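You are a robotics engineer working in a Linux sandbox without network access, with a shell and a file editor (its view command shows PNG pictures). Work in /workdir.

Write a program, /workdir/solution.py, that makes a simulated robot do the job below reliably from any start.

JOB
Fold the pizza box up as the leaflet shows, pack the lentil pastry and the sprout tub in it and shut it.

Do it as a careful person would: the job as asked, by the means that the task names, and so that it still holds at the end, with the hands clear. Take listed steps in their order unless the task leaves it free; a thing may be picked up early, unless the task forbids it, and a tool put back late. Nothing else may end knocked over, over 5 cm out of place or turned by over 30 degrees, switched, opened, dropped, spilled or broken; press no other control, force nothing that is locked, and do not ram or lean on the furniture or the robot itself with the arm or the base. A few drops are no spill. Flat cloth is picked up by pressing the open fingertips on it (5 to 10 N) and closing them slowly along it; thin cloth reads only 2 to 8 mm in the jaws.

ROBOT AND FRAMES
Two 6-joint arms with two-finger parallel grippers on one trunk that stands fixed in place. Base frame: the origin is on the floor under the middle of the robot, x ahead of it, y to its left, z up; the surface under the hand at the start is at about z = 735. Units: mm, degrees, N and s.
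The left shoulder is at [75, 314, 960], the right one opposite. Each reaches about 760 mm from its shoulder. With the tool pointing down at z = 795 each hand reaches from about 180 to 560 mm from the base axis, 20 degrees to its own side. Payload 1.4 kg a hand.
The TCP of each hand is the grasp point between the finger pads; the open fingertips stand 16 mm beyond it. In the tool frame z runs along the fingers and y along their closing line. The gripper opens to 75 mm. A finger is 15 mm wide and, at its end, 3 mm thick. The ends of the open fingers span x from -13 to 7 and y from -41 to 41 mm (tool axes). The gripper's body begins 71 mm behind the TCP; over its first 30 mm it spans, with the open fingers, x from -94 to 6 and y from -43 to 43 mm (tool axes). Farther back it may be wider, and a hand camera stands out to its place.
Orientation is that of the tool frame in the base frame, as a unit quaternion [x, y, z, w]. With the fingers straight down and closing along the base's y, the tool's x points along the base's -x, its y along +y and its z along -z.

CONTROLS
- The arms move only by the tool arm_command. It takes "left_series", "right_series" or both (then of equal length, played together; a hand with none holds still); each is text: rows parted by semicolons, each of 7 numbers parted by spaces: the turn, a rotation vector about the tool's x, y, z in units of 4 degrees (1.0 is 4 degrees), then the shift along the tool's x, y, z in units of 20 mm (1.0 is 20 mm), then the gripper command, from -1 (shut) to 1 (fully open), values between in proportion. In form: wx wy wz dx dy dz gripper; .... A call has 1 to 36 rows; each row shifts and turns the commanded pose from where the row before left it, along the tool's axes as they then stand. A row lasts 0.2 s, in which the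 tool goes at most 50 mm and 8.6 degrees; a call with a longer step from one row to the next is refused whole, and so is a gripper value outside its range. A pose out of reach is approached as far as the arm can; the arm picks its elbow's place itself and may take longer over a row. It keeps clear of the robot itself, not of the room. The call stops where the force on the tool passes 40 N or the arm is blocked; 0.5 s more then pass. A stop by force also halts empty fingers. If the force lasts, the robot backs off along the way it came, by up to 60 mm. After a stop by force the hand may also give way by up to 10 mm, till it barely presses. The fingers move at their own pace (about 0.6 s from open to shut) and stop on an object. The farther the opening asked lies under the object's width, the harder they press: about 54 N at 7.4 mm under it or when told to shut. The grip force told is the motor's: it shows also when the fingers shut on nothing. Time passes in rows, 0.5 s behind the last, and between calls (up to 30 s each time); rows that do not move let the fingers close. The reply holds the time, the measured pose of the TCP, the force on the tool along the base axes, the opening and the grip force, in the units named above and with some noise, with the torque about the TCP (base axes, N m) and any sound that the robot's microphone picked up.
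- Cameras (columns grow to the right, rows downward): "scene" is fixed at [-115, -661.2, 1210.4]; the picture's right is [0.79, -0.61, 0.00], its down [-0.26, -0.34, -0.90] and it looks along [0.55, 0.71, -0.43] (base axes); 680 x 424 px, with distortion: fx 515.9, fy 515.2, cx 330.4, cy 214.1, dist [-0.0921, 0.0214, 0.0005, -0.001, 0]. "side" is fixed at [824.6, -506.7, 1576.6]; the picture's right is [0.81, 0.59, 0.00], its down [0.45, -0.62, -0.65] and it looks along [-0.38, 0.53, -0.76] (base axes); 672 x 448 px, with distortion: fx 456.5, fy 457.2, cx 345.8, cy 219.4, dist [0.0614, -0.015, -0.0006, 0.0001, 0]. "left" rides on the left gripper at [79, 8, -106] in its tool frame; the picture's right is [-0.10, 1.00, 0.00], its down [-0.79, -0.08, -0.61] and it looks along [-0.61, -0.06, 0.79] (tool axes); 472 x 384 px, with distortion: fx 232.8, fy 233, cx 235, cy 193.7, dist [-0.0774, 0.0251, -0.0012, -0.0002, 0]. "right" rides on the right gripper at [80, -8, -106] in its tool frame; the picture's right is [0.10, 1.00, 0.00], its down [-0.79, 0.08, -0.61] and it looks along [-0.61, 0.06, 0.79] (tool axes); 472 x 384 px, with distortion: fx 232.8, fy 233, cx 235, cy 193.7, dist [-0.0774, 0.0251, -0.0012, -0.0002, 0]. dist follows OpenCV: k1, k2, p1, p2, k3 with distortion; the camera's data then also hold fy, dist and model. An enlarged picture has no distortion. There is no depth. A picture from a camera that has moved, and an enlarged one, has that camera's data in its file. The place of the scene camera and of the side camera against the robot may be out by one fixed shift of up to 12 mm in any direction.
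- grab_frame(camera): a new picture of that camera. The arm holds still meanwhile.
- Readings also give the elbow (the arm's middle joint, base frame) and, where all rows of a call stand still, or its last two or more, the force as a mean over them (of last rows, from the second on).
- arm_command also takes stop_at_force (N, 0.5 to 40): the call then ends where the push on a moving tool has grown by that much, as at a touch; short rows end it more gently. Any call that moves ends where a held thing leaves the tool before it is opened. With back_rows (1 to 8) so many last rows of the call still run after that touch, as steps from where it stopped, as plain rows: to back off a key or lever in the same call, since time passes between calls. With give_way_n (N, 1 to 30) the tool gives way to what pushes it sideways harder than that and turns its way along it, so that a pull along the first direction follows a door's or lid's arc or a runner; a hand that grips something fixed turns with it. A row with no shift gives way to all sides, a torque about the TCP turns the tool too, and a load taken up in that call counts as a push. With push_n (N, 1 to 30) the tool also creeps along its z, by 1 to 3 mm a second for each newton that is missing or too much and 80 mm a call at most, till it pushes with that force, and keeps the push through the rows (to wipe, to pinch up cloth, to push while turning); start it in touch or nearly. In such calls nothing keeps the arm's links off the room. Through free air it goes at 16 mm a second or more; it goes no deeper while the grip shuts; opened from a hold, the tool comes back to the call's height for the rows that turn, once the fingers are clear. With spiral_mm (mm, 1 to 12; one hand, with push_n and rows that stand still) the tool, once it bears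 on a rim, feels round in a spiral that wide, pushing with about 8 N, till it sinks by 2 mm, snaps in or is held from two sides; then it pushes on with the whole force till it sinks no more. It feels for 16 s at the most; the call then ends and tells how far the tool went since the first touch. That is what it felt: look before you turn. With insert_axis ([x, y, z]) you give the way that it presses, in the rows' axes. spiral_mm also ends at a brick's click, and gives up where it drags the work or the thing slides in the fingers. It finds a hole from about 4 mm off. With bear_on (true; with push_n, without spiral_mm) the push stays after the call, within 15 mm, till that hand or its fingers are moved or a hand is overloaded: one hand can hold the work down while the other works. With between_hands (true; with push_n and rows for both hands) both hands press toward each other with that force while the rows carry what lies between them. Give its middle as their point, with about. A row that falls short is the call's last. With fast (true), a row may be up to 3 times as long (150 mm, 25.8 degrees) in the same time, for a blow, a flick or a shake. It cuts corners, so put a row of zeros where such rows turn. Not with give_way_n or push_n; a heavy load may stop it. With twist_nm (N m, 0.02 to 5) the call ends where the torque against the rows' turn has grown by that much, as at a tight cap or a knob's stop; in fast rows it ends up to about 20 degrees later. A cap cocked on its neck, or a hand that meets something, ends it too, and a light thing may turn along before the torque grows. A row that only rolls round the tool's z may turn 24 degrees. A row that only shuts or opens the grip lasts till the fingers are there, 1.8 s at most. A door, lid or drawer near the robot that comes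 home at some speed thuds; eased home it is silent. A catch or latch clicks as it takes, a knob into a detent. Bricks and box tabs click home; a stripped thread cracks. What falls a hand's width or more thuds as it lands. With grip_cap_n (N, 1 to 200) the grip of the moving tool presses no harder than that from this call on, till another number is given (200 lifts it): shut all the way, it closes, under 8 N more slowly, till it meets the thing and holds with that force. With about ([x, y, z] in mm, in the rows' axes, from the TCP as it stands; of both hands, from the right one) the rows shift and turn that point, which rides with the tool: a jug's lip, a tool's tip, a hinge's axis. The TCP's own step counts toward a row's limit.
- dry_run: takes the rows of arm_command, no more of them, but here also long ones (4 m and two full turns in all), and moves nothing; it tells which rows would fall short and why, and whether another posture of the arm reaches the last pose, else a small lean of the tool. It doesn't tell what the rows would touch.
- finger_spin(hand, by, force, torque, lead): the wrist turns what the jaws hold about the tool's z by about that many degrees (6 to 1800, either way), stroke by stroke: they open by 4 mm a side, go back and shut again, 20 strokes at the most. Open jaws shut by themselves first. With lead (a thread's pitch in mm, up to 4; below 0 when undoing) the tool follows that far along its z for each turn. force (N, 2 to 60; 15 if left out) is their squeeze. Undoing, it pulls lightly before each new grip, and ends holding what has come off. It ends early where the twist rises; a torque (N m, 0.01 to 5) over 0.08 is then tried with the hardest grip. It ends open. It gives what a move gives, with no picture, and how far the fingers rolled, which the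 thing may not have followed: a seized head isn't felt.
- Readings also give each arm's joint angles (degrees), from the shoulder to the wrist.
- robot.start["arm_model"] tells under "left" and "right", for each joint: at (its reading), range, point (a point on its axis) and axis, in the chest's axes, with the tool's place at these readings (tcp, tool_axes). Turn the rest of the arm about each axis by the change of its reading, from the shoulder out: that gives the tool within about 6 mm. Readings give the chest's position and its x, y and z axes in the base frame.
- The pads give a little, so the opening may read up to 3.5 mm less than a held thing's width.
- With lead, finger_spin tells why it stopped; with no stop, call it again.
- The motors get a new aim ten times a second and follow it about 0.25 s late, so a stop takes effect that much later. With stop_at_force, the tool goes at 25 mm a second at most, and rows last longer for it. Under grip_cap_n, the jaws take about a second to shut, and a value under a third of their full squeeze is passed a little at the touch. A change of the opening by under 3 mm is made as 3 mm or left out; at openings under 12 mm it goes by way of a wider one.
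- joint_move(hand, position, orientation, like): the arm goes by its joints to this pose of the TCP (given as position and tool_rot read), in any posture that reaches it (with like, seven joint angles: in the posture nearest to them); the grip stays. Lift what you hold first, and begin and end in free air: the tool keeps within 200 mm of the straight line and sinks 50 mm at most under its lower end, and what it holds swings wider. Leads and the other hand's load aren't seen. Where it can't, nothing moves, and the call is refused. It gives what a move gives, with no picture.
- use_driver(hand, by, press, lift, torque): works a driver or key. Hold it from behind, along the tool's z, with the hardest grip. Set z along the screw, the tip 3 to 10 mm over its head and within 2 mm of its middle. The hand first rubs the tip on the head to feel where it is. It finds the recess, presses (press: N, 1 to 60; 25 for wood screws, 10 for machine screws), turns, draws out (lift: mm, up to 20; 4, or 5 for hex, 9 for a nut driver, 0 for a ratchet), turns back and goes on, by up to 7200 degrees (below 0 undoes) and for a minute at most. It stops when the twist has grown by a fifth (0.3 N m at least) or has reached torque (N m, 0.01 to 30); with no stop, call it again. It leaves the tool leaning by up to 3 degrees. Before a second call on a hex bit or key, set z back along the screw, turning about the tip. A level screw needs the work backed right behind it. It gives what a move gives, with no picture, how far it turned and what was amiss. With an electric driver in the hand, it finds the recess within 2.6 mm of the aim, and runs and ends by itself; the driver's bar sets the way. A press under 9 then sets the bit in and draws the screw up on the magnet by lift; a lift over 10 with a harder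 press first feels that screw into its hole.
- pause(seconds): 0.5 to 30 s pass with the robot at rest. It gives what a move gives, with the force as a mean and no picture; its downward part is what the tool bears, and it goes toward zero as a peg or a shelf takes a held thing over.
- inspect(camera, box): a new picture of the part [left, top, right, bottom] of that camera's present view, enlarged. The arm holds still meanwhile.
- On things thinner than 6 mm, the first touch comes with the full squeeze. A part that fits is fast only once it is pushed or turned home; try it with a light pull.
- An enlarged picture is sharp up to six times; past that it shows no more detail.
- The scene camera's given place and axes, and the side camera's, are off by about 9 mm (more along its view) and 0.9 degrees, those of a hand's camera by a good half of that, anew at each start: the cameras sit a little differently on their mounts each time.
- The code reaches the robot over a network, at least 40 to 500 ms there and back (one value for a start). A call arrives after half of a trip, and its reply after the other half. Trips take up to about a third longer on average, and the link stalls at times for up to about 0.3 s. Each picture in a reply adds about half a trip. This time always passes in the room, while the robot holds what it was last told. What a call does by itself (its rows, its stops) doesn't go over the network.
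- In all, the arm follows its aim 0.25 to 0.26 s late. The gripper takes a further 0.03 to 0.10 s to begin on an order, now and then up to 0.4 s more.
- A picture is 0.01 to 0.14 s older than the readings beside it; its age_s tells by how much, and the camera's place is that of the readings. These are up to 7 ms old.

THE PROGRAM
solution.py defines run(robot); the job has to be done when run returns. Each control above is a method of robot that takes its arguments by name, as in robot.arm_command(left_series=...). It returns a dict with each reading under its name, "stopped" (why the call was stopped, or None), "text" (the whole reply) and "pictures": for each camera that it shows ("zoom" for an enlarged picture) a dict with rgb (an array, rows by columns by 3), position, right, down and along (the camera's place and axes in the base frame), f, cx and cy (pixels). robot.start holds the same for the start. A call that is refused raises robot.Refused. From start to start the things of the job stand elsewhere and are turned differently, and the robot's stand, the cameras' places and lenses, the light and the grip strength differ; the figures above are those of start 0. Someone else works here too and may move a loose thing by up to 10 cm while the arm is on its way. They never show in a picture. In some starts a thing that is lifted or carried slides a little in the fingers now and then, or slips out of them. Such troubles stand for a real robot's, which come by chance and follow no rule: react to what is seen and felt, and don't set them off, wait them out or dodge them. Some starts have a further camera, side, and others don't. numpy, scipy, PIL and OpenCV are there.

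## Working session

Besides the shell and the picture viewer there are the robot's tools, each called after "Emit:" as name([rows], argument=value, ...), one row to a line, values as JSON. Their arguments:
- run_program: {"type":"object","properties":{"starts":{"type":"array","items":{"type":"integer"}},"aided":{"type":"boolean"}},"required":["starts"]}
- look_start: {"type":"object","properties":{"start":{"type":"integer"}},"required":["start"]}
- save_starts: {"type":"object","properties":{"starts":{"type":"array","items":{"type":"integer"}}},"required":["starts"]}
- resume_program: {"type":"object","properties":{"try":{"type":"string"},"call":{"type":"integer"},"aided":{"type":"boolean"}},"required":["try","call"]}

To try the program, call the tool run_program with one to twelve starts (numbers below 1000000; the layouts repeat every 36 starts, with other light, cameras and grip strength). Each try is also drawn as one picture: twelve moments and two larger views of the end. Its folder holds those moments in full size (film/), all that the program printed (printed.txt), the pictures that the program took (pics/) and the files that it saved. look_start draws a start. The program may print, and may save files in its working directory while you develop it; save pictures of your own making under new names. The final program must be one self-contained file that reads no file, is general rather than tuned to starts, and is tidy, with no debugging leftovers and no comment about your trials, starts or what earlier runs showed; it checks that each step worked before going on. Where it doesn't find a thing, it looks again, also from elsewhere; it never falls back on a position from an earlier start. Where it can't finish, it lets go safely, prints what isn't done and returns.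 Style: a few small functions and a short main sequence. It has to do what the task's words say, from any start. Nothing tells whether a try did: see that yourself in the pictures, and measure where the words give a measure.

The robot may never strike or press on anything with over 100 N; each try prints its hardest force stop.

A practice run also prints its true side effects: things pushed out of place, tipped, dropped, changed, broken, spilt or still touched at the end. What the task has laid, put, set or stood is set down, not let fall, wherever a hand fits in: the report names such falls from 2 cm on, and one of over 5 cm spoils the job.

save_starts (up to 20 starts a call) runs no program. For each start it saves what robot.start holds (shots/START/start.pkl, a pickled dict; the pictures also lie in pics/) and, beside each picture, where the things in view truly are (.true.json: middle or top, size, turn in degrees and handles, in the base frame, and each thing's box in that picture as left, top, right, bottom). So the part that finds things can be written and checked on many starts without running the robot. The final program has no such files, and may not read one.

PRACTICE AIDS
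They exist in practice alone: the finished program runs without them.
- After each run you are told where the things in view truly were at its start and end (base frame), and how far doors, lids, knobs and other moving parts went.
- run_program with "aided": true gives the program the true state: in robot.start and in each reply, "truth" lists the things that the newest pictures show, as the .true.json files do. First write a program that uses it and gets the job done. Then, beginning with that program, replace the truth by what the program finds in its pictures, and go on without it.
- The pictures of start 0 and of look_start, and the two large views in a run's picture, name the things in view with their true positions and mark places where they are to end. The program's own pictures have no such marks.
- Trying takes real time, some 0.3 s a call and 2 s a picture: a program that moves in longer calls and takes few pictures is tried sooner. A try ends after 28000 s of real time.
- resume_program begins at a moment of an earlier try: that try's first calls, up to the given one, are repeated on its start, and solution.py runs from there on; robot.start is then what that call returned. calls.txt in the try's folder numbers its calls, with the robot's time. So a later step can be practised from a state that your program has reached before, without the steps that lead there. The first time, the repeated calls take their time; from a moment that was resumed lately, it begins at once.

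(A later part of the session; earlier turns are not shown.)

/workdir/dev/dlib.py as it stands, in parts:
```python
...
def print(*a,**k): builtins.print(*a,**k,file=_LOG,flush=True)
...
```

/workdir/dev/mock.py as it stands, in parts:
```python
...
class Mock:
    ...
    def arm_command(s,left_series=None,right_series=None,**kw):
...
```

```bash
cd /workdir; ls; cat src/l_food.py; cat src/f_rig.py
```

```text
__pycache__
dev
pics
runs
shots
solution.py
src
start0


# ---------------------------------------------------------------- the food

Food = namedtuple("Food", "name length width height squeeze tint")
PASTRY = Food("lentil pastry", 116, 44, 29, 4, (0.1, 0.4))
TUB = Food("sprout tub", 56, 56, 34, 8, (0.3, 0.5))


def stencil(food, yaw, bands):
    """Weights that add up the first of these bands round the food's outline and take off the others."""
    along, across = np.tensordot(turn(Z, -yaw)[:2, :2], np.mgrid[-80:81:2, -80:81:2], 1)
    out = np.hypot(np.maximum(np.abs(along) - (food.length - food.width) / 2, 0), across) - food.width / 2
    masks = [(out > low) & (out <= high) for low, high in bands]
    return masks[0] / masks[0].sum() - np.mean([mask / mask.sum() for mask in masks[1:]], 0)


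def spot_food(rig, food, up=0):
    """How clearly, from 0 to 1, the left hand's camera shows the tub's green rim or the orange pastry, and where."""
    red, green, blue = from_above(rig, up + food.height * (1 if food is TUB else 0.55))
    orange = np.log(red / blue)
    if food is TUB:
        hue, yaws, bands = np.log(green / np.maximum(red, blue)), [0], ((-5, 0), (3, 12), (-30, -9))
    else:
        hue, yaws, bands = orange, np.arange(-90, 90, 3), ((-30, 0), (2, 16))
    wood = np.median(hue[orange >= np.nanmean(orange)])
    tint = np.nan_to_num(np.interp(hue - wood, food.tint, (0, 1)))
    scores = np.array([cv2.filter2D(tint, -1, stencil(food, yaw, bands)) for yaw in yaws])
    k, i, j = np.unravel_index(scores.argmax(), scores.shape)
    near = np.linalg.norm(MAP - MAP[i, j], axis=-1) < 40
    x, y, _ = np.average(MAP[near], 0, np.maximum(scores[k, near] - 0.7 * scores.max(), 1e-9))
    return scores.max(), np.array([x, y, yaws[k]])


def find_food(rig, food):
    """Look for a food from where the left hand is, and then all over the table. Returns its (x, y, yaw)."""
    best = spot_food(rig, food)
    for y, x in product((200, 370, 0), (400, 550, 280)):
        if best[0] < 0.58:
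            look_at(rig, x, y)
            best = max(best, spot_food(rig, food), key=lambda found: found[0])
    if best[0] < 0.3:
        raise Trouble(f"the {food.name} is not to be seen")
    return best[1]


def wrapped(degrees, period):
    return (degrees + period / 2) % period - period / 2


def outward(x, y):
    return heading_of((x, y) - arm_base("left")[1][:2])


def gripping(grip, up=0):
    """The left hand's pose on a food at (x, y), rolled from the way in which the arm reaches out, and leant."""
    x, y, roll, lean = grip
    return pose(turn(Z, outward(x, y) + roll) @ leaning("left", 0, lean), (x, y, TABLE + 22 + up))


def food_grips(rig, food, place, goal, lift):
    """The grips on a food that lies at these two (x, y, yaw), leaning alike."""
    def best(lean, x, y, yaw, skews):
        if food is TUB:
            rolls = [(roll, abs(roll) / 30) for roll in range(-90, 91, 30)]
        else:
            rolls = [(wrapped(yaw + flip + skew - outward(x, y), 360), abs(skew) / 5)
                     for flip in (0, 180) for skew in skews]
        rooms = [rig.room("left", [gripping((x, y, roll, lean), up) for up in (0, lift)], 15) for roll, _ in rolls]
        return max((min(8, room) + room / 100 - cost, (x, y, roll, lean)) for room, (roll, cost) in zip(rooms, rolls))

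    pairs = [(best(lean, *place, (0, -10, 10, -20, 20)), best(lean, *goal, [0])) for lean in range(-20, 36, 5)]
    first, last = max(pairs, key=lambda pair: min(pair[0][0], pair[1][0]) - abs(pair[0][1][3]) / 10)
    return np.array(first[1]), np.array(last[1])


def follow_food(rig, food, place, grip, leeway, up=0):
    """Look from close by at a food that is this far up. Returns where it is, and the grip moved to there."""
    score, nearer = spot_food(rig, food, up)
    turned = wrapped(nearer[2] - place[2], 180)
    if score < 0.25 or np.hypot(*(nearer - place)[:2]) > leeway or abs(turned) > 15:
        raise Trouble(f"the {food.name} is not where it was")
    return nearer, np.array([*nearer[:2], grip[2] + turned + outward(*grip[:2]) - outward(*nearer[:2]), grip[3]])


def take_food(rig, food, place, grip):
    """Go down over a food by sight and feel, and shut the fingers softly on it. Returns its place and the grip."""
    rig.travel("left", [gripping(grip, 70)], OPEN)
    for ups in ([55, food.height + 3], [food.height + 3]):
        place, grip = follow_food(rig, food, place, grip, 25)
        rig.go("left", [gripping(grip, up) for up in ups], food.width + 22, step=15)
    rig.busy.add("left")
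    rig.move("left", [gripping(grip)], step=3, stop_at_force=6)
    if rig.now["stopped"]:
        follow_food(rig, food, place, grip, 9)
    rig.go("left", [gripping(grip)], step=10)
    rig.move("left", [gripping(grip)] * 9, 0, grip_cap_n=food.squeeze)
    if abs(rig.width("left") - food.width) > 12:
        raise Trouble(f"the fingers did not get the {food.name}")
    return place, grip


def carry(rig, food, path, step):
    """Go along a path and make sure that the food stays in the fingers."""
    for lead, poses in ((rig.move, path), (rig.go, path[-1:])):
        lead("left", poses, step=step)
        if rig.width("left") < food.width - 18 or "left the tool" in rig.now["text"]:
            raise Trouble(f"the {food.name} slipped out of the fingers")


def move_food(rig, food, place, goal, floor, lift):
    """Set a food down at the goal, `floor` above the table. One that slides in the fingers is put back instead."""
    first, last = food_grips(rig, food, place, goal, lift)
    place, first = take_food(rig, food, place, first)
    across = [gripping(grip, lift) for grip in np.linspace(first, last, 5)]
    carry(rig, food, across[:1], 10)
    try:
        follow_food(rig, food, place, first, 12, lift)
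        carry(rig, food, across[1:], 15)
    except Trouble:
        carry(rig, food, across[:1], 15)
        carry(rig, food, [gripping(first, 1)], 6)
        raise
    carry(rig, food, [gripping(last, floor + 1)], 6)
    rig.let_go("left")


def clear_way(rig):
    """Move food that lies where the blank has to go farther to the left."""
    start = rig.belief.corners()
    limit = max(start[:, 1].max(), apply(on_table(*near_work(rig)) @ inv(rig.belief.box()), start)[:, 1].max()) + 20
    for food in sorted((PASTRY, TUB), key=lambda food: -find_food(rig, food)[1]):
        for _ in range(4):
            x, y, yaw = find_food(rig, food)
            if y - food.length / 2 > limit:
                break
            attempt(rig, move_food, food, (x, y, yaw), (min(x, 540), limit + 25 + food.length / 2, 90), 0, 42)
        else:
            raise Trouble(f"the {food.name} is still in the way")


def spine(rig, food, place):
    """Points along the middle of a food that lies at (x, y, yaw), in the box frame."""
    half = (food.length - food.width) / 2
    points = place[:2] + np.linspace(-half, half, 9)[:, None] * way_of(place[2])
    return apply(inv(rig.belief.box()), np.pad(points, ((0, 0), (0, 1))))[:, :2]


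def in_tray(rig, food, place):
    return (np.abs(spine(rig, food, place)) + food.width / 2 < (SIDE_X + 6, END_Y + 6)).all()


def free_spot(rig, food):
    """Where in the tray a food goes: the pastry along the near wall, the tub well clear of it."""
    if food is PASTRY:
        return -36, -2
    pastry = spine(rig, PASTRY, find_food(rig, PASTRY))
    return max(product((34, 0, -34), (15, 34, -15, -34)),
               key=lambda spot: min(64, np.linalg.norm(pastry - spot, axis=1).min()))


def pack(rig, food):
    """Put a food into the tray. One that has slipped into it is taken up again and set in its place."""
    settled = False
    for _ in range(6):
        survey(rig)
        place = find_food(rig, food)
        inside = in_tray(rig, food, place)
        if inside and settled:
            return
        goal = *apply(rig.belief.box(), (*free_spot(rig, food), 0))[:2], rig.belief["box"][2] + 90
        settled = attempt(rig, move_food, food, place, goal, CARD, WALL + 14 + food.length / 4) is not None or inside
    raise Trouble(f"the {food.name} is not in the box")


# ---------------------------------------------------------------- moving

TIP = np.array([0, 0, 16.0])
HAND_CORNERS = np.array([(0, -41, 16), (0, 41, 16), (-94, 43, -71), (-94, -43, -71), (6, 43, -71), (6, -43, -71),
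                         (100, 0, -106), (-44, 0, -166), (-94, 0, -130)])
TRUNK_X, TRUNK_Z = 140, 865


class Trouble(Exception):
    """The job can't go on."""


def between(A, B, share):
    w = rotvec(B[:3, :3] @ A[:3, :3].T)
    return pose(from_rotvec(w * share) @ A[:3, :3], A[:3, 3] + (B[:3, 3] - A[:3, 3]) * share)


def gap(A, B):
    """How far apart two poses are: mm, degrees."""
    return np.linalg.norm(B[:3, 3] - A[:3, 3]), np.linalg.norm(rotvec(A[:3, :3].T @ B[:3, :3]))


def shifted(T, by):
    return pose(p=by) @ T


def tip_height(T, opening):
    """How far the lowest corner of the fingertips is above the table."""
    return apply(T, [(x, y * (opening / 2 + 3), TIP[2]) for x in (-6, 6) for y in (-1, 1)])[:, 2].min() - TABLE


def leaning(hand, yaw, out, aside=0):
    """Fingers down, then turned, and leant so that they point away from the robot and toward the other arm."""
    return turn(X, arm_base(hand)[0] * aside) @ turn(Y, -out) @ turn(Z, yaw) @ DOWN


def tip_at(R, point):
    return pose(R, point - R @ TIP)


def looking(hand, eye, target):
    """The tool pose that has the hand's camera at the eye, with the target in the free part of its picture."""
    along = unit(target - eye)
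    y = unit(np.cross(X, along))
    R = np.column_stack([np.cross(y, along), y, along]) @ turn(Y, 17)
    return pose(R, eye - R @ MOUNT[hand][:3, 3])


def in_steps(start, path, step):
    """The poses of a path, no more than `step` mm and 7 degrees apart."""
    steps = []
    for A, B in zip([start] + path, path):
        mm, degrees = gap(A, B)
        count = max(1, int(np.ceil(max(mm / step, degrees / 7))))
        steps += [between(A, B, (i + 1) / count) for i in range(count)]
    return steps


class Rig:
    """The robot, with its newest readings and the poses that its hands were last told."""

    def __init__(self, robot):
        self.robot, self.now, self.belief = robot, robot.start, Belief()
        self.aim = {hand: tool_pose(self.now, hand) for hand in HANDS}
        self.opening = {hand: min(OPEN, self.now[hand + "_opening"]) for hand in HANDS}
        self.lenses = {name: View(name, robot.start["pictures"][name]) for name in ("scene", "right", "left")}
        self.busy = set()  # the hands that are at work on something
        self.top = TABLE  # how high the card may stand
        self.clicks = 0  # how many were heard
        self.edge = None  # how far ahead the table begins

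    def tool(self, hand):
        """The hand's true pose in the base frame."""
        return self.belief.tool(hand, tool_pose(self.now, hand))

    def told(self, hand):
        return self.belief.tool(hand, self.aim[hand])

    def force(self, hand):
        return np.array(self.now[hand + "_force"])

    def width(self, hand):
        return self.now[hand + "_opening"]

    def room(self, hand, poses, margin=50):
        """How freely the arm reaches all of these poses, this far from the trunk: below 0 it doesn't."""
        corners = np.concatenate([apply(T, HAND_CORNERS) for T in poses])
        trunk = np.maximum(corners[:, 0] - TRUNK_X, corners[:, 2] - TRUNK_Z).min()
        return min(trunk - margin, *(self.belief.reading(hand, T)[1] for T in poses))

    def row(self, hand, T, opening):
        """The row that leads to this true pose; the hand's aim goes along."""
        read = self.belief.reading(hand, T)[0]
        D, self.aim[hand], self.opening[hand] = inv(self.aim[hand]) @ read, read, np.clip(opening, 0, OPEN)
        numbers = *rotvec(D[:3, :3]) / 4, *D[:3, 3] / 20, 2 * self.opening[hand] / OPEN - 1
        return " ".join(f"{v:.5f}" for v in numbers)

    def play(self, tracks, step=30, **options):
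        """Lead one or both hands through lists of (true pose, opening), till the end or till they are stopped."""
        steps = {}
        for hand, track in tracks.items():
            before = [self.told(hand)] + [T for T, _ in track]
            steps[hand] = [(U, opening) for A, (B, opening) in zip(before, track) for U in in_steps(A, [B], step)]
        count = max(map(len, steps.values()))
        for first in range(0, count, 36):
            series = {hand + "_series": ";".join(self.row(hand, *track[min(i, len(track) - 1)])
                                                 for i in range(first, min(first + 36, count)))
                      for hand, track in steps.items()}
            self.now = self.robot.arm_command(**series, **options)
            self.clicks += self.now["text"].count("click")
            if self.now["stopped"]:
                self.aim.update({hand: tool_pose(self.now, hand) for hand in tracks})
                if "force" in self.now["stopped"] and "stop_at_force" not in options:
                    raise Trouble(f"the {' or the '.join(tracks)} hand met too much resistance")
                break

    def move(self, hand, path, opening=None, **options):
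        opening = self.opening[hand] if opening is None else opening
        self.play({hand: [(T, opening) for T in path]}, **options)

    def lead(self, hand, track, chunk):
        """Follow a track under load: after every few poses, aim past it by as much as the hand fell short."""
        past = np.zeros(3)
        for first in range(0, len(track), chunk):
            part = track[first:first + chunk]
            self.play({hand: [(shifted(T, past), opening) for T, opening in part]}, step=10)
            past = np.clip(past + 0.8 * (part[-1][0] - self.tool(hand))[:3, 3], -20, 20)

    def go(self, hand, path, opening=None, step=30):
        """Move through free air and make sure that the hand arrives."""
        for _ in range(4):
            self.move(hand, path, opening, step=step)
            mm, degrees = gap(self.tool(hand), path[-1])
            if mm < 2.2 and degrees < 1.2:
                return
            path, self.aim[hand] = path[-1:], tool_pose(self.now, hand)
        if mm > 6:
            raise Trouble(f"the {hand} hand did not get where it has to go")

    def raised(self, hand, T, height):
        """This pose, lifted till both fingertips are at the height, and drawn in as far as the arm needs."""
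        T = shifted(T, Z * max(0, height - tip_height(T, OPEN)))
        tip = apply(T, TIP)
        axis = np.cross(unit((tip - arm_base(hand)[1]) * (1, 1, 0)), Z)
        leant = [about(tip, turn(axis, degrees)) @ T for degrees in sorted(range(-30, 61, 3), key=abs)]
        return next((U for U in leant if self.room(hand, [U]) > 6), T)

    def travel(self, hand, path, opening):
        """Rise, swing over by the joints to above the path's first pose, and go down along the path."""
        height = max(110, self.top - TABLE + 45)
        self.move(hand, [self.raised(hand, self.told(hand), height)])
        above = self.raised(hand, path[0], height)
        a, b = (arm_joints(hand, T)[0] for T in (self.told(hand), above))
        count = int(np.abs(b - a).max() / 6) + 1
        swing = [arm_frames(hand, a + (b - a) * i / count)[-1] for i in range(1, count + 1)]
        swing = [shifted(T, Z * max(0, TABLE + height - 10 - apply(T, HAND_CORNERS)[:, 2].min())) for T in swing]
        self.go(hand, swing + [above, path[0]], opening, step=40)
        if path[1:]:
            self.go(hand, path[1:], step=10)

    def park(self, hand):
        """Wait in front of the shoulder, with the hand's camera on the box."""
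        corners = self.belief.corners()
        eye = 290, {"left": 280, "right": -390}[hand], max(TABLE + 330, self.top + 190)
        T = self.raised(hand, looking(hand, np.array(eye), (corners.min(0) + corners.max(0)) / 2), 0)
        if hand not in self.busy and gap(self.told(hand), T)[0] > 20:
            self.travel(hand, [T], OPEN)

    def let_go(self, hand):
        """Open the fingers a little and draw the hand back from its work."""
        for _ in range(2):
            if hand in self.busy:
                T, opening = self.tool(hand), self.opening[hand]
                if opening < self.width(hand) - 1:
                    opening = self.width(hand) + 20
                with suppress(Trouble):
                    self.move(hand, [shifted(T, unit(Z - T[:3, 2]) * mm) for mm in (1, 2, 4, 15, 60)], opening,
                              grip_cap_n=200)
                    self.busy.remove(hand)

    def picture(self, camera, box=None, parked=False):
        if box is None:
            return View(camera, self.robot.grab_frame(camera=camera)["pictures"][camera], parked)
        return View(camera, self.robot.inspect(camera=camera, box=[int(v) for v in box])["pictures"]["zoom"], parked)

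    def close_up(self, camera, points):
        """An enlarged picture of the part of a parked camera's view where these points lie."""
        lens = self.lenses[camera]
        at = self.tool(camera) @ self.belief.mount(camera) if camera in HANDS else self.belief.camera(lens)
        uv = lens.pixels(apply(inv(at), points))
        low = np.clip(uv.min(0) - 20, 0, lens.size - 60)
        return self.picture(camera, (*low, *np.clip(uv.max(0) + 20, low + 60, lens.size)), True)
```

```bash
cd /workdir; cat src/m_main.py; cat dev/mk.sh dev/go.sh dev/y1.py dev/y9.py dev/warn.sh; cat dev/mock.py
```

```text
# ---------------------------------------------------------------- the job

def attempt(rig, action, *details):
    """Do an action and take the hands off, also where it goes wrong. Returns the creases it worked, or None."""
    try:
        return action(rig, *details) or {}
    except (Trouble, rig.robot.Refused) as trouble:
        print(f"{action.__name__}: {trouble}")
        rig.aim = {hand: tool_pose(rig.now, hand) for hand in HANDS}
    finally:
        for hand in HANDS:
            rig.let_go(hand)


def work(rig, wanted, action, *details):
    """Do an action and see what came of it; where it went wrong, any crease may have moved, or none."""
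    halfway = {name: (rig.belief.angle(name) + angle) / 2 for name, angle in wanted.items()}
    survey(rig, attempt(rig, action, *details) or {**rig.belief.loose_angles(), **halfway})


def short_of(rig, wanted):
    return max(angle - rig.belief.angle(name) for name, angle in wanted.items())


def until(rig, wanted, tries, action, *details):
    """Repeat an action till the creases stand at least at the wanted angles."""
    for _ in range(tries):
        if short_of(rig, wanted) <= 0:
            return
        work(rig, wanted, action, *details)
    if short_of(rig, wanted) > 9:
        raise Trouble(f"the {', '.join(wanted)} would not stay folded")


def get_ready(rig):
    find_box(rig)
    calibrate(rig)
    rig.edge = table_edge(rig)
    clear_way(rig)
    bring_blank(rig, near_work(rig))
    calibrate(rig)


def fold_sides(rig):
    for side, name in SIDE.items():
        until(rig, {name: 80}, 20, raise_wall, side)


def fold_all_ears(rig):
    for end in (BACK, FRONT):
        until(rig, {f"{name} {END[end]} ear": EAR_REST[end] - 10 for name in SIDE.values()}, 3, fold_ears, end)


def fold_front(rig):
    until(rig, {"front": 28}, 5, raise_front)
    until(rig, {"top": 42}, 3, crease_top)
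    for _ in range(4):
        work(rig, {"front": 70, "top": 65, "inner": 60}, roll_front)
        if rig.clicks and rig.belief.angle("front") > 80:
            work(rig, {"front": 90}, seat_tabs)
            if rig.belief.angle("front") > 84:
                while rig.belief.loose:
                    rig.belief.expect(rig.belief.loose.pop(), 90, 1)
                return
        survey(rig, rig.belief.loose_angles())
    raise Trouble("the tabs would not click home")


def fold_lid(rig):
    until(rig, {"back": 20}, 4, raise_lid)
    for side, name in SIDE.items():
        until(rig, {name + " wing": 86}, 3, fold_wing, side)
    until(rig, {"flap": 48}, 3, fold_flap)


def pack_food(rig):
    for food in (PASTRY, TUB):
        pack(rig, food)


def shut_box(rig):
    for _ in range(4):
        if lid_slope(rig) > 4:
            if not is_at(rig, WORK, (30, 40, 8)):
                work(rig, {}, hold_front, WORK)
            until(rig, {"flap": 48}, 3, fold_flap)
            work(rig, SHUT, shut)
    if lid_slope(rig) > 4 or short_of(rig, {name + " wing": 45 for name in SIDE.values()}) > 0:
        raise Trouble("the lid would not stay shut with its wings inside")


STEPS = [("bring the blank within reach", get_ready), ("fold the side walls up", fold_sides),
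         ("fold the ears in", fold_all_ears), ("fold the front wall up and over", fold_front),
         ("fold the lid, its wings and its flap", fold_lid), ("pack the food", pack_food), ("shut the box", shut_box)]


def run(robot):
    rig = Rig(robot)
    for done, (_, step) in enumerate(STEPS):
        if all(attempt(rig, step) is None for _ in range(2)):
            print("Stopped. Not done: " + "; ".join(text for text, _ in STEPS[done:]) + ".")
            return
    print("The box is folded, packed and shut.")
#!/bin/bash
cd /workdir; cat src/[a-y]_*.py dev/dlib.py "$@" > solution.py; python3 -m py_compile solution.py
#!/bin/bash
# go.sh START files... : build and check in the mock
cd /workdir; n=$1; shift; dev/mk.sh "$@" && python3 dev/mock.py $n 2>&1 | tail -4

def _follow(rig,food,place,grip,lee,up=0,_old=follow_food):
    global spot_food
    keep=spot_food; got=[]
    def sf(rig,food,up=0): got.append(keep(rig,food,up)); return got[-1]
    spot_food=sf
    try: return _old(rig,food,place,grip,lee,up)
    finally:
        spot_food=keep; q,p=got[-1]; d=p-place; d[2]=wrapped(d[2],180); w=way_of(p[2])[:2] if food is PASTRY else np.array([1,0])
        if lee<20: print('  F',lee,food.name[-3:],'h%.0f'%(rig.tool('left')[2,3]-TABLE),'q%.0f'%(q*100),fmt([d[:2]@w,d[1]*w[0]-d[0]*w[1],d[2]]),'roll',fmt(grip[2:]))
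follow_food=_follow
def run(robot):
    rig=begin(robot); rng=np.random.default_rng(int(abs(robot.start['left_position'][0])*10))
    find_box(rig); calibrate(rig); rig.edge=table_edge(rig); attempt(rig,clear_way)
    for k in range(3):
        for food in (PASTRY,TUB):
            p=find_food(rig,food); goal=(p[0]+rng.uniform(-10,10),p[1]+rng.uniform(0,15),p[2]+rng.uniform(-40,40))
            attempt(rig,move_food,food,p,goal,0,WALL+14+food.length/4)
    print('DONE')
import sys; sys.path.insert(0,'/workdir/dev')
from lib2 import *
for d in sorted(glob.glob('/workdir/runs/%s*'%sys.argv[1])):
    run=os.path.basename(d); print('==',run)
    L=[l.strip() for l in open(d+'/log.txt') if l.startswith(('  F','move_food','clear'))]
    print(' | '.join(re.sub(r' roll.*','',l).replace('F ','') for l in L))
    T=[(r['food'][-3:],r['things'][r['food']].get('tilt'),r['things'][r['food']]['centre'][2]-735) for r in recs(run) if r['kind']=='food' and r['food'] in r['things'] and r['things'][r['food']]['centre'][2]>770]
    print('   truth',' '.join('%s t%s z%.0f'%t for t in T))
#!/bin/bash
# warn.sh RUN : short digest of the dev logs of a batch
cd /workdir; for d in runs/$1*; do echo "== $(basename $d | cut -c10-) front x$(grep -c '^raise_front q' $d/log.txt) minq $(grep -o ' q[0-9]*' $d/log.txt | tr -d ' q' | sort -n | head -1): $(grep -v ' q[0-9]\|heard: click, click$\|^DONE' $d/log.txt | sed 's/ off \[.*//; s/out of reach, approached as far as the arm can.*/OOR/; s/; the commanded.*//' | cut -c1-75 | uniq -c | sed 's/^ *1 //' | head -14 | tr '\n' '|')"; done
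"""kinematic mock: python3 dev/mock.py START  (runs solution.py; pictures are blank)"""
import sys,os,pickle,json,glob,runpy,numpy as np
from scipy.spatial.transform import Rotation as Rot
class Mock:
    class Refused(Exception): pass
    def __init__(s,n,G,start=None):
        s.G=G; s.start=start or pickle.load(open(f'/workdir/shots/{n}/start.pkl','rb'))
        if start is None: s.start['truth']=[t for f in glob.glob(f'/workdir/shots/{n}/pics/*.true.json') for t in json.load(open(f))['things']]
        s.first=pickle.load(open(f'/workdir/shots/{n}/start.pkl','rb'))
        s.T={h:G['tool_pose'](s.start,h) for h in ('left','right')}; s.o={h:75. for h in s.T}; s.n=0; s.t=0; s.trace=[]; s.rooms={}
    def reply(s):
        import inspect; r=dict(stopped=None,text='click' if 'roll_front' in [f.function for f in inspect.stack(0)] and s.o['left']<1 else '',pictures={},t=s.t,truth=[])
        for h,T in s.T.items():
            r[h+'_position']=T[:3,3].tolist(); r[h+'_tool_rot']=Rot.from_matrix(T[:3,:3]).as_quat().tolist(); r[h+'_force']=[0,0,0]; r[h+'_moment']=[0,0,0]; r[h+'_opening']=s.width(h); r[h+'_grasp_force']=0
        return r
    def width(s,h):
        import inspect
        names=[f.function for f in inspect.stack(0)]
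        if 'move_food' in names and s.o[h]<1: return 48
        if 'hold_front' in names and s.o[h]<1: return 8.6
        if 'raise_wall' in names and s.o[h]<74: return s.o[h]+9
        return max(s.o[h],2.2 if 'pinch' in names else 0)
    def arm_command(s,left_series=None,right_series=None,**kw):
        s.n+=1
        S={h:[list(map(float,r.split())) for r in t.split(';')] for h,t in (('left',left_series),('right',right_series)) if t}
        assert len({len(v) for v in S.values()})==1
        n=len(list(S.values())[0]); assert n<=36; s.t+=n*.2+.7
        for i in range(n):
            for h,R in S.items():
                r=np.array(R[i]); assert abs(r[6])<=1 and np.linalg.norm(r[:3])*4<=8.6 and np.linalg.norm(r[3:6])*20<=50,r
                s.T[h]=s.T[h]@s.G['pose'](s.G['from_rotvec'](r[:3]*4),r[3:6]*20); s.o[h]=(r[6]+1)*37.5
            s.trace.append((s.n,dict(s.T),dict(s.o)))
        import inspect
        who=[f.function for f in inspect.stack(0) if f.filename.endswith('solution.py')]
        who=next((w for w in who if w not in ('f','play','move','go','lead','travel','bear_down','pinch','bend','__init__')),'')
        for h in S:
            room=min(s.G['arm_joints'](h,T[h])[1] for _,T,_ in s.trace[-n:]); s.rooms[who,h[0]]=min(s.rooms.get((who,h[0]),99),room)
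        return s.reply()
    def dry_run(s,**kw): s.n+=1; return dict(text='every row is in reach',stopped=None)
    def pause(s,seconds): s.n+=1; s.t+=seconds; return s.reply()
    def pic(s,c):
        p=dict(s.first['pictures'][c]); p['rgb']=np.full_like(p['rgb'],128)
        if c in s.T:
            C=s.T[c]@s.G['MOUNT'][c]; p.update(position=C[:3,3],right=C[:3,0],down=C[:3,1],along=C[:3,2])
        return p
    def grab_frame(s,camera): s.n+=1; return dict(pictures={camera:s.pic(camera)},text='',stopped=None,truth=[])
    def inspect(s,camera,box): s.n+=1; return dict(pictures={'zoom':s.pic(camera)},text='',stopped=None,truth=[])
if __name__=='__main__':
    os.makedirs('/tmp/mock',exist_ok=True); os.chdir('/tmp/mock')
    G=runpy.run_path('/workdir/solution.py'); G['run'].__globals__['MOCK']=True
    m=Mock(int(sys.argv[1]),G)
    if 'STATE' in G:
        import zlib,base64
        m.start['truth']=[]; ex=pickle.loads(zlib.decompress(base64.b64decode(G['STATE'])))[2]; m.T=dict(ex['aim']); m.o=dict(ex['opening']); m.start.update({k:v for k,v in m.reply().items() if k not in('truth','pictures')})
    if 1: G['run'](m); print('mock ok',m.n,'calls',round(m.t),'s',{f'{w}/{h}':round(r) for (w,h),r in m.rooms.items() if r<6})
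```

```bash
cd /workdir; wc solution.py; cat solution.py | head -60; ls runs | tail -8; for r in runs/093* runs/094* runs/095*; do echo == $r; head -c 2500 $r/printed.txt; done
```

```text
 14  31 606 solution.py
def run(robot):
    def g(w,n=4,**k):
        r=robot.arm_command(left_series=';'.join(['0 0 0 0 0 0 %f'%(2*w/75-1)]*n),**k)
        return '%.1f/%.0f'%(r['left_opening'],10*r['left_grasp_force'])
    S={'46,38,c4':lambda:[g(46),g(38,9,grip_cap_n=4)],
       '46,38,c5.5':lambda:[g(46),g(38,9,grip_cap_n=5.5)],
       '38,c5':lambda:[g(38,9,grip_cap_n=5)],
       '46,0,c5':lambda:[g(46),g(0,9,grip_cap_n=5)],
       'S0':lambda:[g(0,9,grip_cap_n=4)]}
    for k,f in S.items():
        out=[]
        for i in range(24):
            out.append(f()[-1]); g(66,grip_cap_n=200)
        print(k,' '.join(out))
092_start2859
092_start2896
092_start2933
092_start2970
092_start3007
093_start2785
094_start2785
095_start2785
== runs/093_start2785
[(54, 53.9, 0.1), (50, 49.9, 0.1), (47, 47.0, 0.1), (44, 44.1, 0.4), (41, 39.4, 2.5), (38, 31.0, 15.0), (35, 34.2, 2.9), (32, 31.6, 2.8), (65, 65.0, 0.0)]
[{'name': 'lentil pastry', 'centre': [354.0, 241.0, 750.0], 'size': [116.0, 44.0, 29.0], 'yaw': -87.0, 'tilt': 0, 'foot_top_z': [735.0, 764.0]}]
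== runs/094_start2785
S3 40.0/1.6 35.7/6.3 | 40.9/1.3 36.5/4.3 | 40.9/1.4 36.0/5.1 | 40.9/0.4 36.0/3.6 | 40.9/0.4 35.7/3.6
S4 40.0/0.4 34.2/6.3 | 39.4/0.9 34.8/5.0 | 39.1/1.2 35.7/4.1 | 39.1/0.9 34.2/5.9 | 39.4/0.9 35.7/3.7
S2 37.7/2.5 | 37.4/2.3 | 37.1/2.9 | 37.1/2.4 | 36.8/2.3
S1 36.8/2.4 | 36.8/2.9 | 36.8/1.8 | 36.8/2.1 | 36.8/3.1
S0 35.1/4.9 | 35.4/5.0 | 36.5/3.4 | 36.5/3.1 | 35.1/4.5
== runs/095_start2785
46,38,c4 36.2/48 35.7/56 38.6/26 36.0/53 37.1/35 35.7/62 38.6/23 36.0/53 38.3/31 35.7/62 38.6/32 36.0/55 36.2/49 38.3/25 35.7/55 36.0/47 38.3/28 35.7/50 36.2/53 35.7/54 38.0/34 38.0/34 38.3/29 38.3/26
46,38,c5.5 37.7/30 37.1/38 37.4/37 36.8/40 37.1/34 36.5/45 36.8/41 37.1/36 36.5/42 37.1/31 38.3/25 38.3/28 36.8/42 38.0/35 37.1/41 37.7/33 38.0/29 36.5/46 37.7/31 37.1/33 37.7/40 37.1/43 37.7/31 37.1/38
38,c5 35.7/58 37.1/41 38.3/36 36.8/44 35.7/66 37.1/43 38.0/4 38.0/8 38.3/10 38.3/9 38.3/1 36.8/20 38.0/8 36.8/4 38.0/4 38.0/4 38.0/6 38.3/3 38.3/2 37.7/11 37.7/8 38.0/2 38.0/4 36.5/8
46,0,c5 32.8/48 33.1/38 31.6/73 32.8/49 31.9/63 31.9/71 28.4/75 30.2/48 30.2/46 30.2/44 30.4/46 30.4/41 30.4/49 30.4/48 30.4/41 29.3/69 30.4/44 29.3/65 30.4/46 30.4/43 30.4/43 30.4/47 30.4/48 30.4/47
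S0 30.4/36 27.3/93 30.2/24 27.8/62 27.3/82 29.0/41 29.0/45 27.8/64 29.0/45 29.0/43 29.0/47 27.8/64 28.7/43 25.8/85 27.0/62 26.7/64 27.0/55 27.3/57 27.0/64 27.3/51 27.3/52 27.5/48 27.0/53 27.3/51
```

```bash
cd /workdir; ls runs/094_start2785; cat runs/094_start2785/solution.py 2>/dev/null | head -30; tail -30 runs/094_start2785/calls.txt | cut -c1-220
```

```text
calls.txt
film
film.png
printed.txt
solution.py
def run(robot):
    def g(w,n=4,**k):
        r=robot.arm_command(left_series=';'.join(['0 0 0 0 0 0 %f'%(2*w/75-1)]*n),**k)
        return '%.1f/%.1f'%(r['left_opening'],r['left_grasp_force'])
    S={'S3':lambda:[g(46),g(41),g(0,9,grip_cap_n=4)],
       'S4':lambda:[g(46),g(0,9,grip_cap_n=1),g(0,9,grip_cap_n=4)],
       'S2':lambda:[g(46),g(38,9,grip_cap_n=4)],
       'S1':lambda:[g(46),g(0,9,grip_cap_n=4)],
       'S0':lambda:[g(0,9,grip_cap_n=4)]}
    for k,f in S.items():
        out=[]
        for i in range(5):
            out.append(' '.join(f()[(k!='S0'):])); g(66,grip_cap_n=200)
        print(k,' | '.join(out))
698 1470.4 s arm_command
699 1472.4 s arm_command
700 1474.4 s arm_command
701 1476.0 s arm_command
702 1478.0 s arm_command
703 1480.0 s arm_command
704 1483.4 s arm_command
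705 1485.5 s arm_command
706 1487.5 s arm_command
707 1490.7 s arm_command
708 1492.7 s arm_command
709 1494.7 s arm_command
710 1498.1 s arm_command
711 1500.0 s arm_command
712 1502.1 s arm_command
713 1505.5 s arm_command
714 1507.5 s arm_command
715 1509.5 s arm_command
716 1512.7 s arm_command
717 1514.7 s arm_command
718 1519.3 s arm_command
719 1521.3 s arm_command
720 1525.7 s arm_command
721 1527.7 s arm_command
722 1532.1 s arm_command
723 1534.2 s arm_command
724 1538.8 s arm_command
725 1540.8 s arm_command
726 1545.3 s arm_command
727 1547.5 s arm_command
```

```bash
cd /workdir; cat > solution.py <<'E'
def run(robot):
    def g(w,n=4,**k):
        r=robot.arm_command(left_series=';'.join(['0 0 0 0 0 0 %f'%(2*w/75-1)]*n),**k)
        return '%.0f/%.0f'%(r['left_opening'],10*r['left_grasp_force'])
    S={'46c3,0,c3':lambda:[g(46,grip_cap_n=3),g(0,9,grip_cap_n=3)],
       '46,0,c3':lambda:[g(46),g(0,9,grip_cap_n=3)],
       '46,0,c4':lambda:[g(46),g(0,9,grip_cap_n=4)]}
    for k,f in S.items():
        out=[]
        for i in range(30):
            out.append(f()[-1]); g(66,grip_cap_n=200)
        print(k,' '.join(out))
E
```

```text
(no output)
```

Emit:
resume_program(try="092_start2785", call=647)

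```text
start 2785: the program ran to its end; ended at 2030 s after 270 calls; force stops 0; side effects: none; picture: runs/096_start2785/film.png
truly, at the start (base frame, mm): pizza box middle [473.0, -244.0, 736.0], turned 174.0 degrees; lentil pastry middle [352.0, 35.0, 749.0], turned -63.0 degrees; pizza box inside top [473.0, -246.0, 738.0], turned 174.0 degrees; sprout tub middle [543.0, 70.0, 752.0], turned -60.0 degrees; pizza box right back ear middle [351.0, -347.0, 736.0], turned to 0.0 degrees (shut 90.0, open 0.0); pizza box right side middle [363.0, -233.0, 736.0], turned to 0.0 degrees (shut 90.0, open 0.0); pizza box back wall middle [461.0, -359.0, 736.0], turned to -0.0 degrees (shut 90.0, open 0.0); pizza box right lid wing middle [349.0, -462.0, 736.0], turned to 0.0 degrees (shut 90.0, open 0.0); pizza box lid middle [450.0, -469.0, 736.0], turned to 0.0 degrees (shut 90.0, open 0.0); pizza box left back ear middle [571.0, -370.0, 736.0], turned to 0.0 degrees (shut 90.0, open 0.0); pizza box right front ear middle [375.0, -116.0, 736.0], turned to -0.0 degrees (shut 90.0, open 0.0); pizza box left side middle [583.0, -256.0, 736.0], turned to 0.0 degrees (shut 90.0, open 0.0); pizza box front wall middle [485.0, -129.0, 736.0], turned to -0.0 degrees (shut 90.0, open 0.0); pizza box wall top middle [488.0, -102.0, 736.0], turned to -0.0 degrees (shut 90.0, open 0.0); pizza box left lid wing middle [549.0, -483.0, 736.0], turned to 0.0 degrees (shut 90.0, open 0.0); pizza box inner wall middle [491.0, -75.0, 736.0], turned to 0.0 degrees (shut 90.0, open 0.0)
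truly, at the end (base frame, mm): pizza box middle [380.0, -51.0, 736.0], turned 180.0 degrees; lentil pastry middle [355.0, 230.0, 750.0], turned -87.0 degrees; pizza box inside top [380.0, -53.0, 738.0], turned 180.0 degrees; sprout tub middle [544.0, 215.0, 752.0], turned -46.0 degrees; pizza box lid flap middle [379.0, -317.0, 887.0], turned to 64.2 degrees (shut 90.0, open 0.0); pizza box right lid wing middle [298.0, -242.0, 834.0], turned to 90.6 degrees (shut 90.0, open 0.0); pizza box lid middle [379.0, -251.0, 817.0], turned to -0.3 degrees (shut 90.0, open 0.0); pizza box front wall middle [381.0, 41.0, 761.0], turned to 89.4 degrees (shut 90.0, open 0.0); pizza box left lid wing middle [461.0, -243.0, 834.0], turned to 90.3 degrees (shut 90.0, open 0.0); pizza box wall top middle [381.0, 38.0, 785.0], turned to 87.4 degrees (shut 90.0, open 0.0); pizza box inner wall middle [381.0, 34.0, 761.0], turned to 91.7 degrees (shut 90.0, open 0.0); pizza box back wall middle [380.0, -162.0, 751.0], turned to 36.7 degrees (shut 90.0, open 0.0); pizza box right side middle [294.0, -51.0, 761.0], turned to 89.7 degrees (shut 90.0, open 0.0); pizza box right back ear middle [320.0, -139.0, 761.0], turned to 90.0 degrees (shut 90.0, open 0.0); pizza box left back ear middle [439.0, -139.0, 761.0], turned to 90.3 degrees (shut 90.0, open 0.0); pizza box left side middle [467.0, -51.0, 761.0], turned to 89.8 degrees (shut 90.0, open 0.0)
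truly, parts that move: pizza box right back ear turns from 90 (shut) to 0 (open) degrees: 0 at the start, 0 to 90 on the way, 90 at the end; pizza box right side turns from 90 (shut) to 0 (open) degrees: 0 at the start, 0 to 89.7 on the way, 89.7 at the end; pizza box back wall turns from 90 (shut) to 0 (open) degrees: -0 at the start, -0 to 36.7 on the way, 36.7 at the end; pizza box right lid wing turns from 90 (shut) to 0 (open) degrees: 0 at the start, 0 to 90.6 on the way, 90.6 at the end; pizza box lid turns from 90 (shut) to 0 (open) degrees: 0 at the start, -0.3 to 0 on the way, -0.3 at the end; pizza box left back ear turns from 90 (shut) to 0 (open) degrees: 0 at the start, 0 to 90.3 on the way, 90.3 at the end; pizza box right front ear turns from 90 (shut) to 0 (open) degrees: -0 at the start, -0 to -0 on the way, -0 at the end; pizza box left side turns from 90 (shut) to 0 (open) degrees: 0 at the start, 0 to 89.8 on the way, 89.8 at the end
46c3,0,c3 38/30 39/24 39/25 39/19 39/24 36/56 37/45 37/36 39/20 37/39 38/41 39/22 37/37 37/41 38/32 39/20 39/19 39/21 39/30 39/17 37/37 38/34 39/24 37/40 38/34 39/19 38/33 39/25 37/42 38/33
46,0,c3 37/38 39/19 39/20 39/23 38/29 39/26 38/24 37/40 39/20 38/23 39/26 37/36 37/38 37/43 39/26 38/24 37/37 36/49 39/26 37/43 39/22 39/26 37/35 36/44 39/19 39/24 39/15 39/25 36/55 39/20
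46,0,c4 37/37 36/57 36/51 35/70 36/62 36/55 36/57 37/44 36/50 36/62 36/51 36/49 36/51 36/48 36/59 38/24 36/59 36/51 36/58 36/45 35/70 36/38 36/58 36/43 36/56 38/27 38/23 35/67 35/59 36/62
```

```bash
cd /workdir; cat > solution.py <<'E'
import numpy as np
def run(robot):
    def g(w,n=4,**k):
        r=robot.arm_command(left_series=';'.join(['0 0 0 0 0 0 %f'%(2*w/75-1)]*n),**k)
        return r['left_opening'],r['left_grasp_force']
    out=[]
    for i in range(130):
        a=g(46,7,grip_cap_n=5.5); b=g(38,7,grip_cap_n=5.5); c=g(38,15) if i%10==0 else b
        out.append((*a,*b,*c)); g(66,grip_cap_n=200)
    out=np.array(out)
    print(np.percentile(out,[0,5,50,95,100],axis=0).round(1))
    print(out[::10].round(1)[:,2:].tolist())
E
```

```text
(no output)
```

Emit:
resume_program(try="092_start2785", call=647)

```text
start 2785: the program ran to its end; ended at 2478 s after 403 calls; force stops 0; side effects: lentil pie broken; picture: runs/097_start2785/film.png
truly, at the start (base frame, mm): pizza box middle [473.0, -244.0, 736.0], turned 174.0 degrees; lentil pastry middle [352.0, 35.0, 749.0], turned -63.0 degrees; pizza box inside top [473.0, -246.0, 738.0], turned 174.0 degrees; sprout tub middle [543.0, 70.0, 752.0], turned -60.0 degrees; pizza box right back ear middle [351.0, -347.0, 736.0], turned to 0.0 degrees (shut 90.0, open 0.0); pizza box right side middle [363.0, -233.0, 736.0], turned to 0.0 degrees (shut 90.0, open 0.0); pizza box back wall middle [461.0, -359.0, 736.0], turned to -0.0 degrees (shut 90.0, open 0.0); pizza box right lid wing middle [349.0, -462.0, 736.0], turned to 0.0 degrees (shut 90.0, open 0.0); pizza box lid middle [450.0, -469.0, 736.0], turned to 0.0 degrees (shut 90.0, open 0.0); pizza box left back ear middle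 [571.0, -370.0, 736.0], turned to 0.0 degrees (shut 90.0, open 0.0); pizza box right front ear middle [375.0, -116.0, 736.0], turned to -0.0 degrees (shut 90.0, open 0.0); pizza box left side middle [583.0, -256.0, 736.0], turned to 0.0 degrees (shut 90.0, open 0.0); pizza box front wall middle [485.0, -129.0, 736.0], turned to -0.0 degrees (shut 90.0, open 0.0); pizza box wall top middle [488.0, -102.0, 736.0], turned to -0.0 degrees (shut 90.0, open 0.0); pizza box left lid wing middle [549.0, -483.0, 736.0], turned to 0.0 degrees (shut 90.0, open 0.0); pizza box inner wall middle [491.0, -75.0, 736.0], turned to 0.0 degrees (shut 90.0, open 0.0)
truly, at the end (base frame, mm): pizza box middle [380.0, -51.0, 736.0], turned 180.0 degrees; lentil pastry middle [355.0, 232.0, 750.0], turned -87.0 degrees; pizza box inside top [380.0, -53.0, 738.0], turned 180.0 degrees; sprout tub middle [544.0, 215.0, 752.0], turned -46.0 degrees; pizza box lid flap middle [379.0, -317.0, 887.0], turned to 64.2 degrees (shut 90.0, open 0.0); pizza box right lid wing middle [298.0, -242.0, 834.0], turned to 90.6 degrees (shut 90.0, open 0.0); pizza box lid middle [379.0, -251.0, 817.0], turned to -0.3 degrees (shut 90.0, open 0.0); pizza box front wall middle [381.0, 41.0, 761.0], turned to 89.4 degrees (shut 90.0, open 0.0); pizza box left lid wing middle [461.0, -243.0, 834.0], turned to 90.3 degrees (shut 90.0, open 0.0); pizza box wall top middle [381.0, 38.0, 785.0], turned to 87.4 degrees (shut 90.0, open 0.0); pizza box inner wall middle [381.0, 34.0, 761.0], turned to 91.7 degrees (shut 90.0, open 0.0); pizza box back wall middle [380.0, -162.0, 751.0], turned to 36.7 degrees (shut 90.0, open 0.0); pizza box right side middle [294.0, -51.0, 761.0], turned to 89.7 degrees (shut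 90.0, open 0.0); pizza box right back ear middle [320.0, -139.0, 761.0], turned to 90.0 degrees (shut 90.0, open 0.0); pizza box left back ear middle [439.0, -139.0, 761.0], turned to 90.3 degrees (shut 90.0, open 0.0); pizza box left side middle [467.0, -51.0, 761.0], turned to 89.8 degrees (shut 90.0, open 0.0)
truly, parts that move: pizza box right back ear turns from 90 (shut) to 0 (open) degrees: 0 at the start, 0 to 90 on the way, 90 at the end; pizza box right side turns from 90 (shut) to 0 (open) degrees: 0 at the start, 0 to 89.7 on the way, 89.7 at the end; pizza box back wall turns from 90 (shut) to 0 (open) degrees: -0 at the start, -0 to 36.7 on the way, 36.7 at the end; pizza box right lid wing turns from 90 (shut) to 0 (open) degrees: 0 at the start, 0 to 90.6 on the way, 90.6 at the end; pizza box lid turns from 90 (shut) to 0 (open) degrees: 0 at the start, -0.3 to 0 on the way, -0.3 at the end; pizza box left back ear turns from 90 (shut) to 0 (open) degrees: 0 at the start, 0 to 90.3 on the way, 90.3 at the end; pizza box right front ear turns from 90 (shut) to 0 (open) degrees: -0 at the start, -0 to -0 on the way, -0 at the end; pizza box left side turns from 90 (shut) to 0 (open) degrees: 0 at the start, 0 to 89.8 on the way, 89.8 at the end
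[[44.4  0.  36.5  0.1 36.5  0.1]
 [44.4  0.  36.5  0.3 36.5  0.3]
 [46.8  0.1 37.4  1.  37.4  1. ]
 [47.3  0.2 38.3  3.3 38.3  3.2]
 [47.3  0.2 38.3  6.9 38.3  6.9]]
[[38.3, 2.7, 38.3, 3.2], [38.3, 3.4, 38.3, 2.4], [36.8, 2.0, 36.8, 1.2], [37.4, 1.2, 37.4, 1.4], [37.1, 1.1, 37.1, 1.2], [36.5, 1.7, 36.5, 0.9], [37.7, 1.3, 37.7, 0.6], [37.1, 0.9, 37.1, 0.8], [38.0, 0.6, 38.0, 0.6], [37.1, 0.8, 37.1, 1.2], [37.1, 1.1, 37.1, 0.6], [38.0, 0.1, 38.0, 0.2], [37.4, 0.8, 37.4, 0.9]]
```

```bash
cd /workdir; cat > solution.py <<'E'
import numpy as np
def run(robot):
    def g(w,n=4,**k):
        r=robot.arm_command(left_series=';'.join(['0 0 0 0 0 0 %f'%(2*w/75-1)]*n),**k)
        return '%.1f/%.0f'%(r['left_opening'],10*r['left_grasp_force'])
    print(g(50,grip_cap_n=200))
    for w in (44,43,42,41.5,41,40.5,40,39.5,39,41,38.5,38,41):
        out=[]
        for i in range(8):
            out.append(g(w,6)); g(48)
        print(w,' '.join(out))
E
```

```text
(no output)
```

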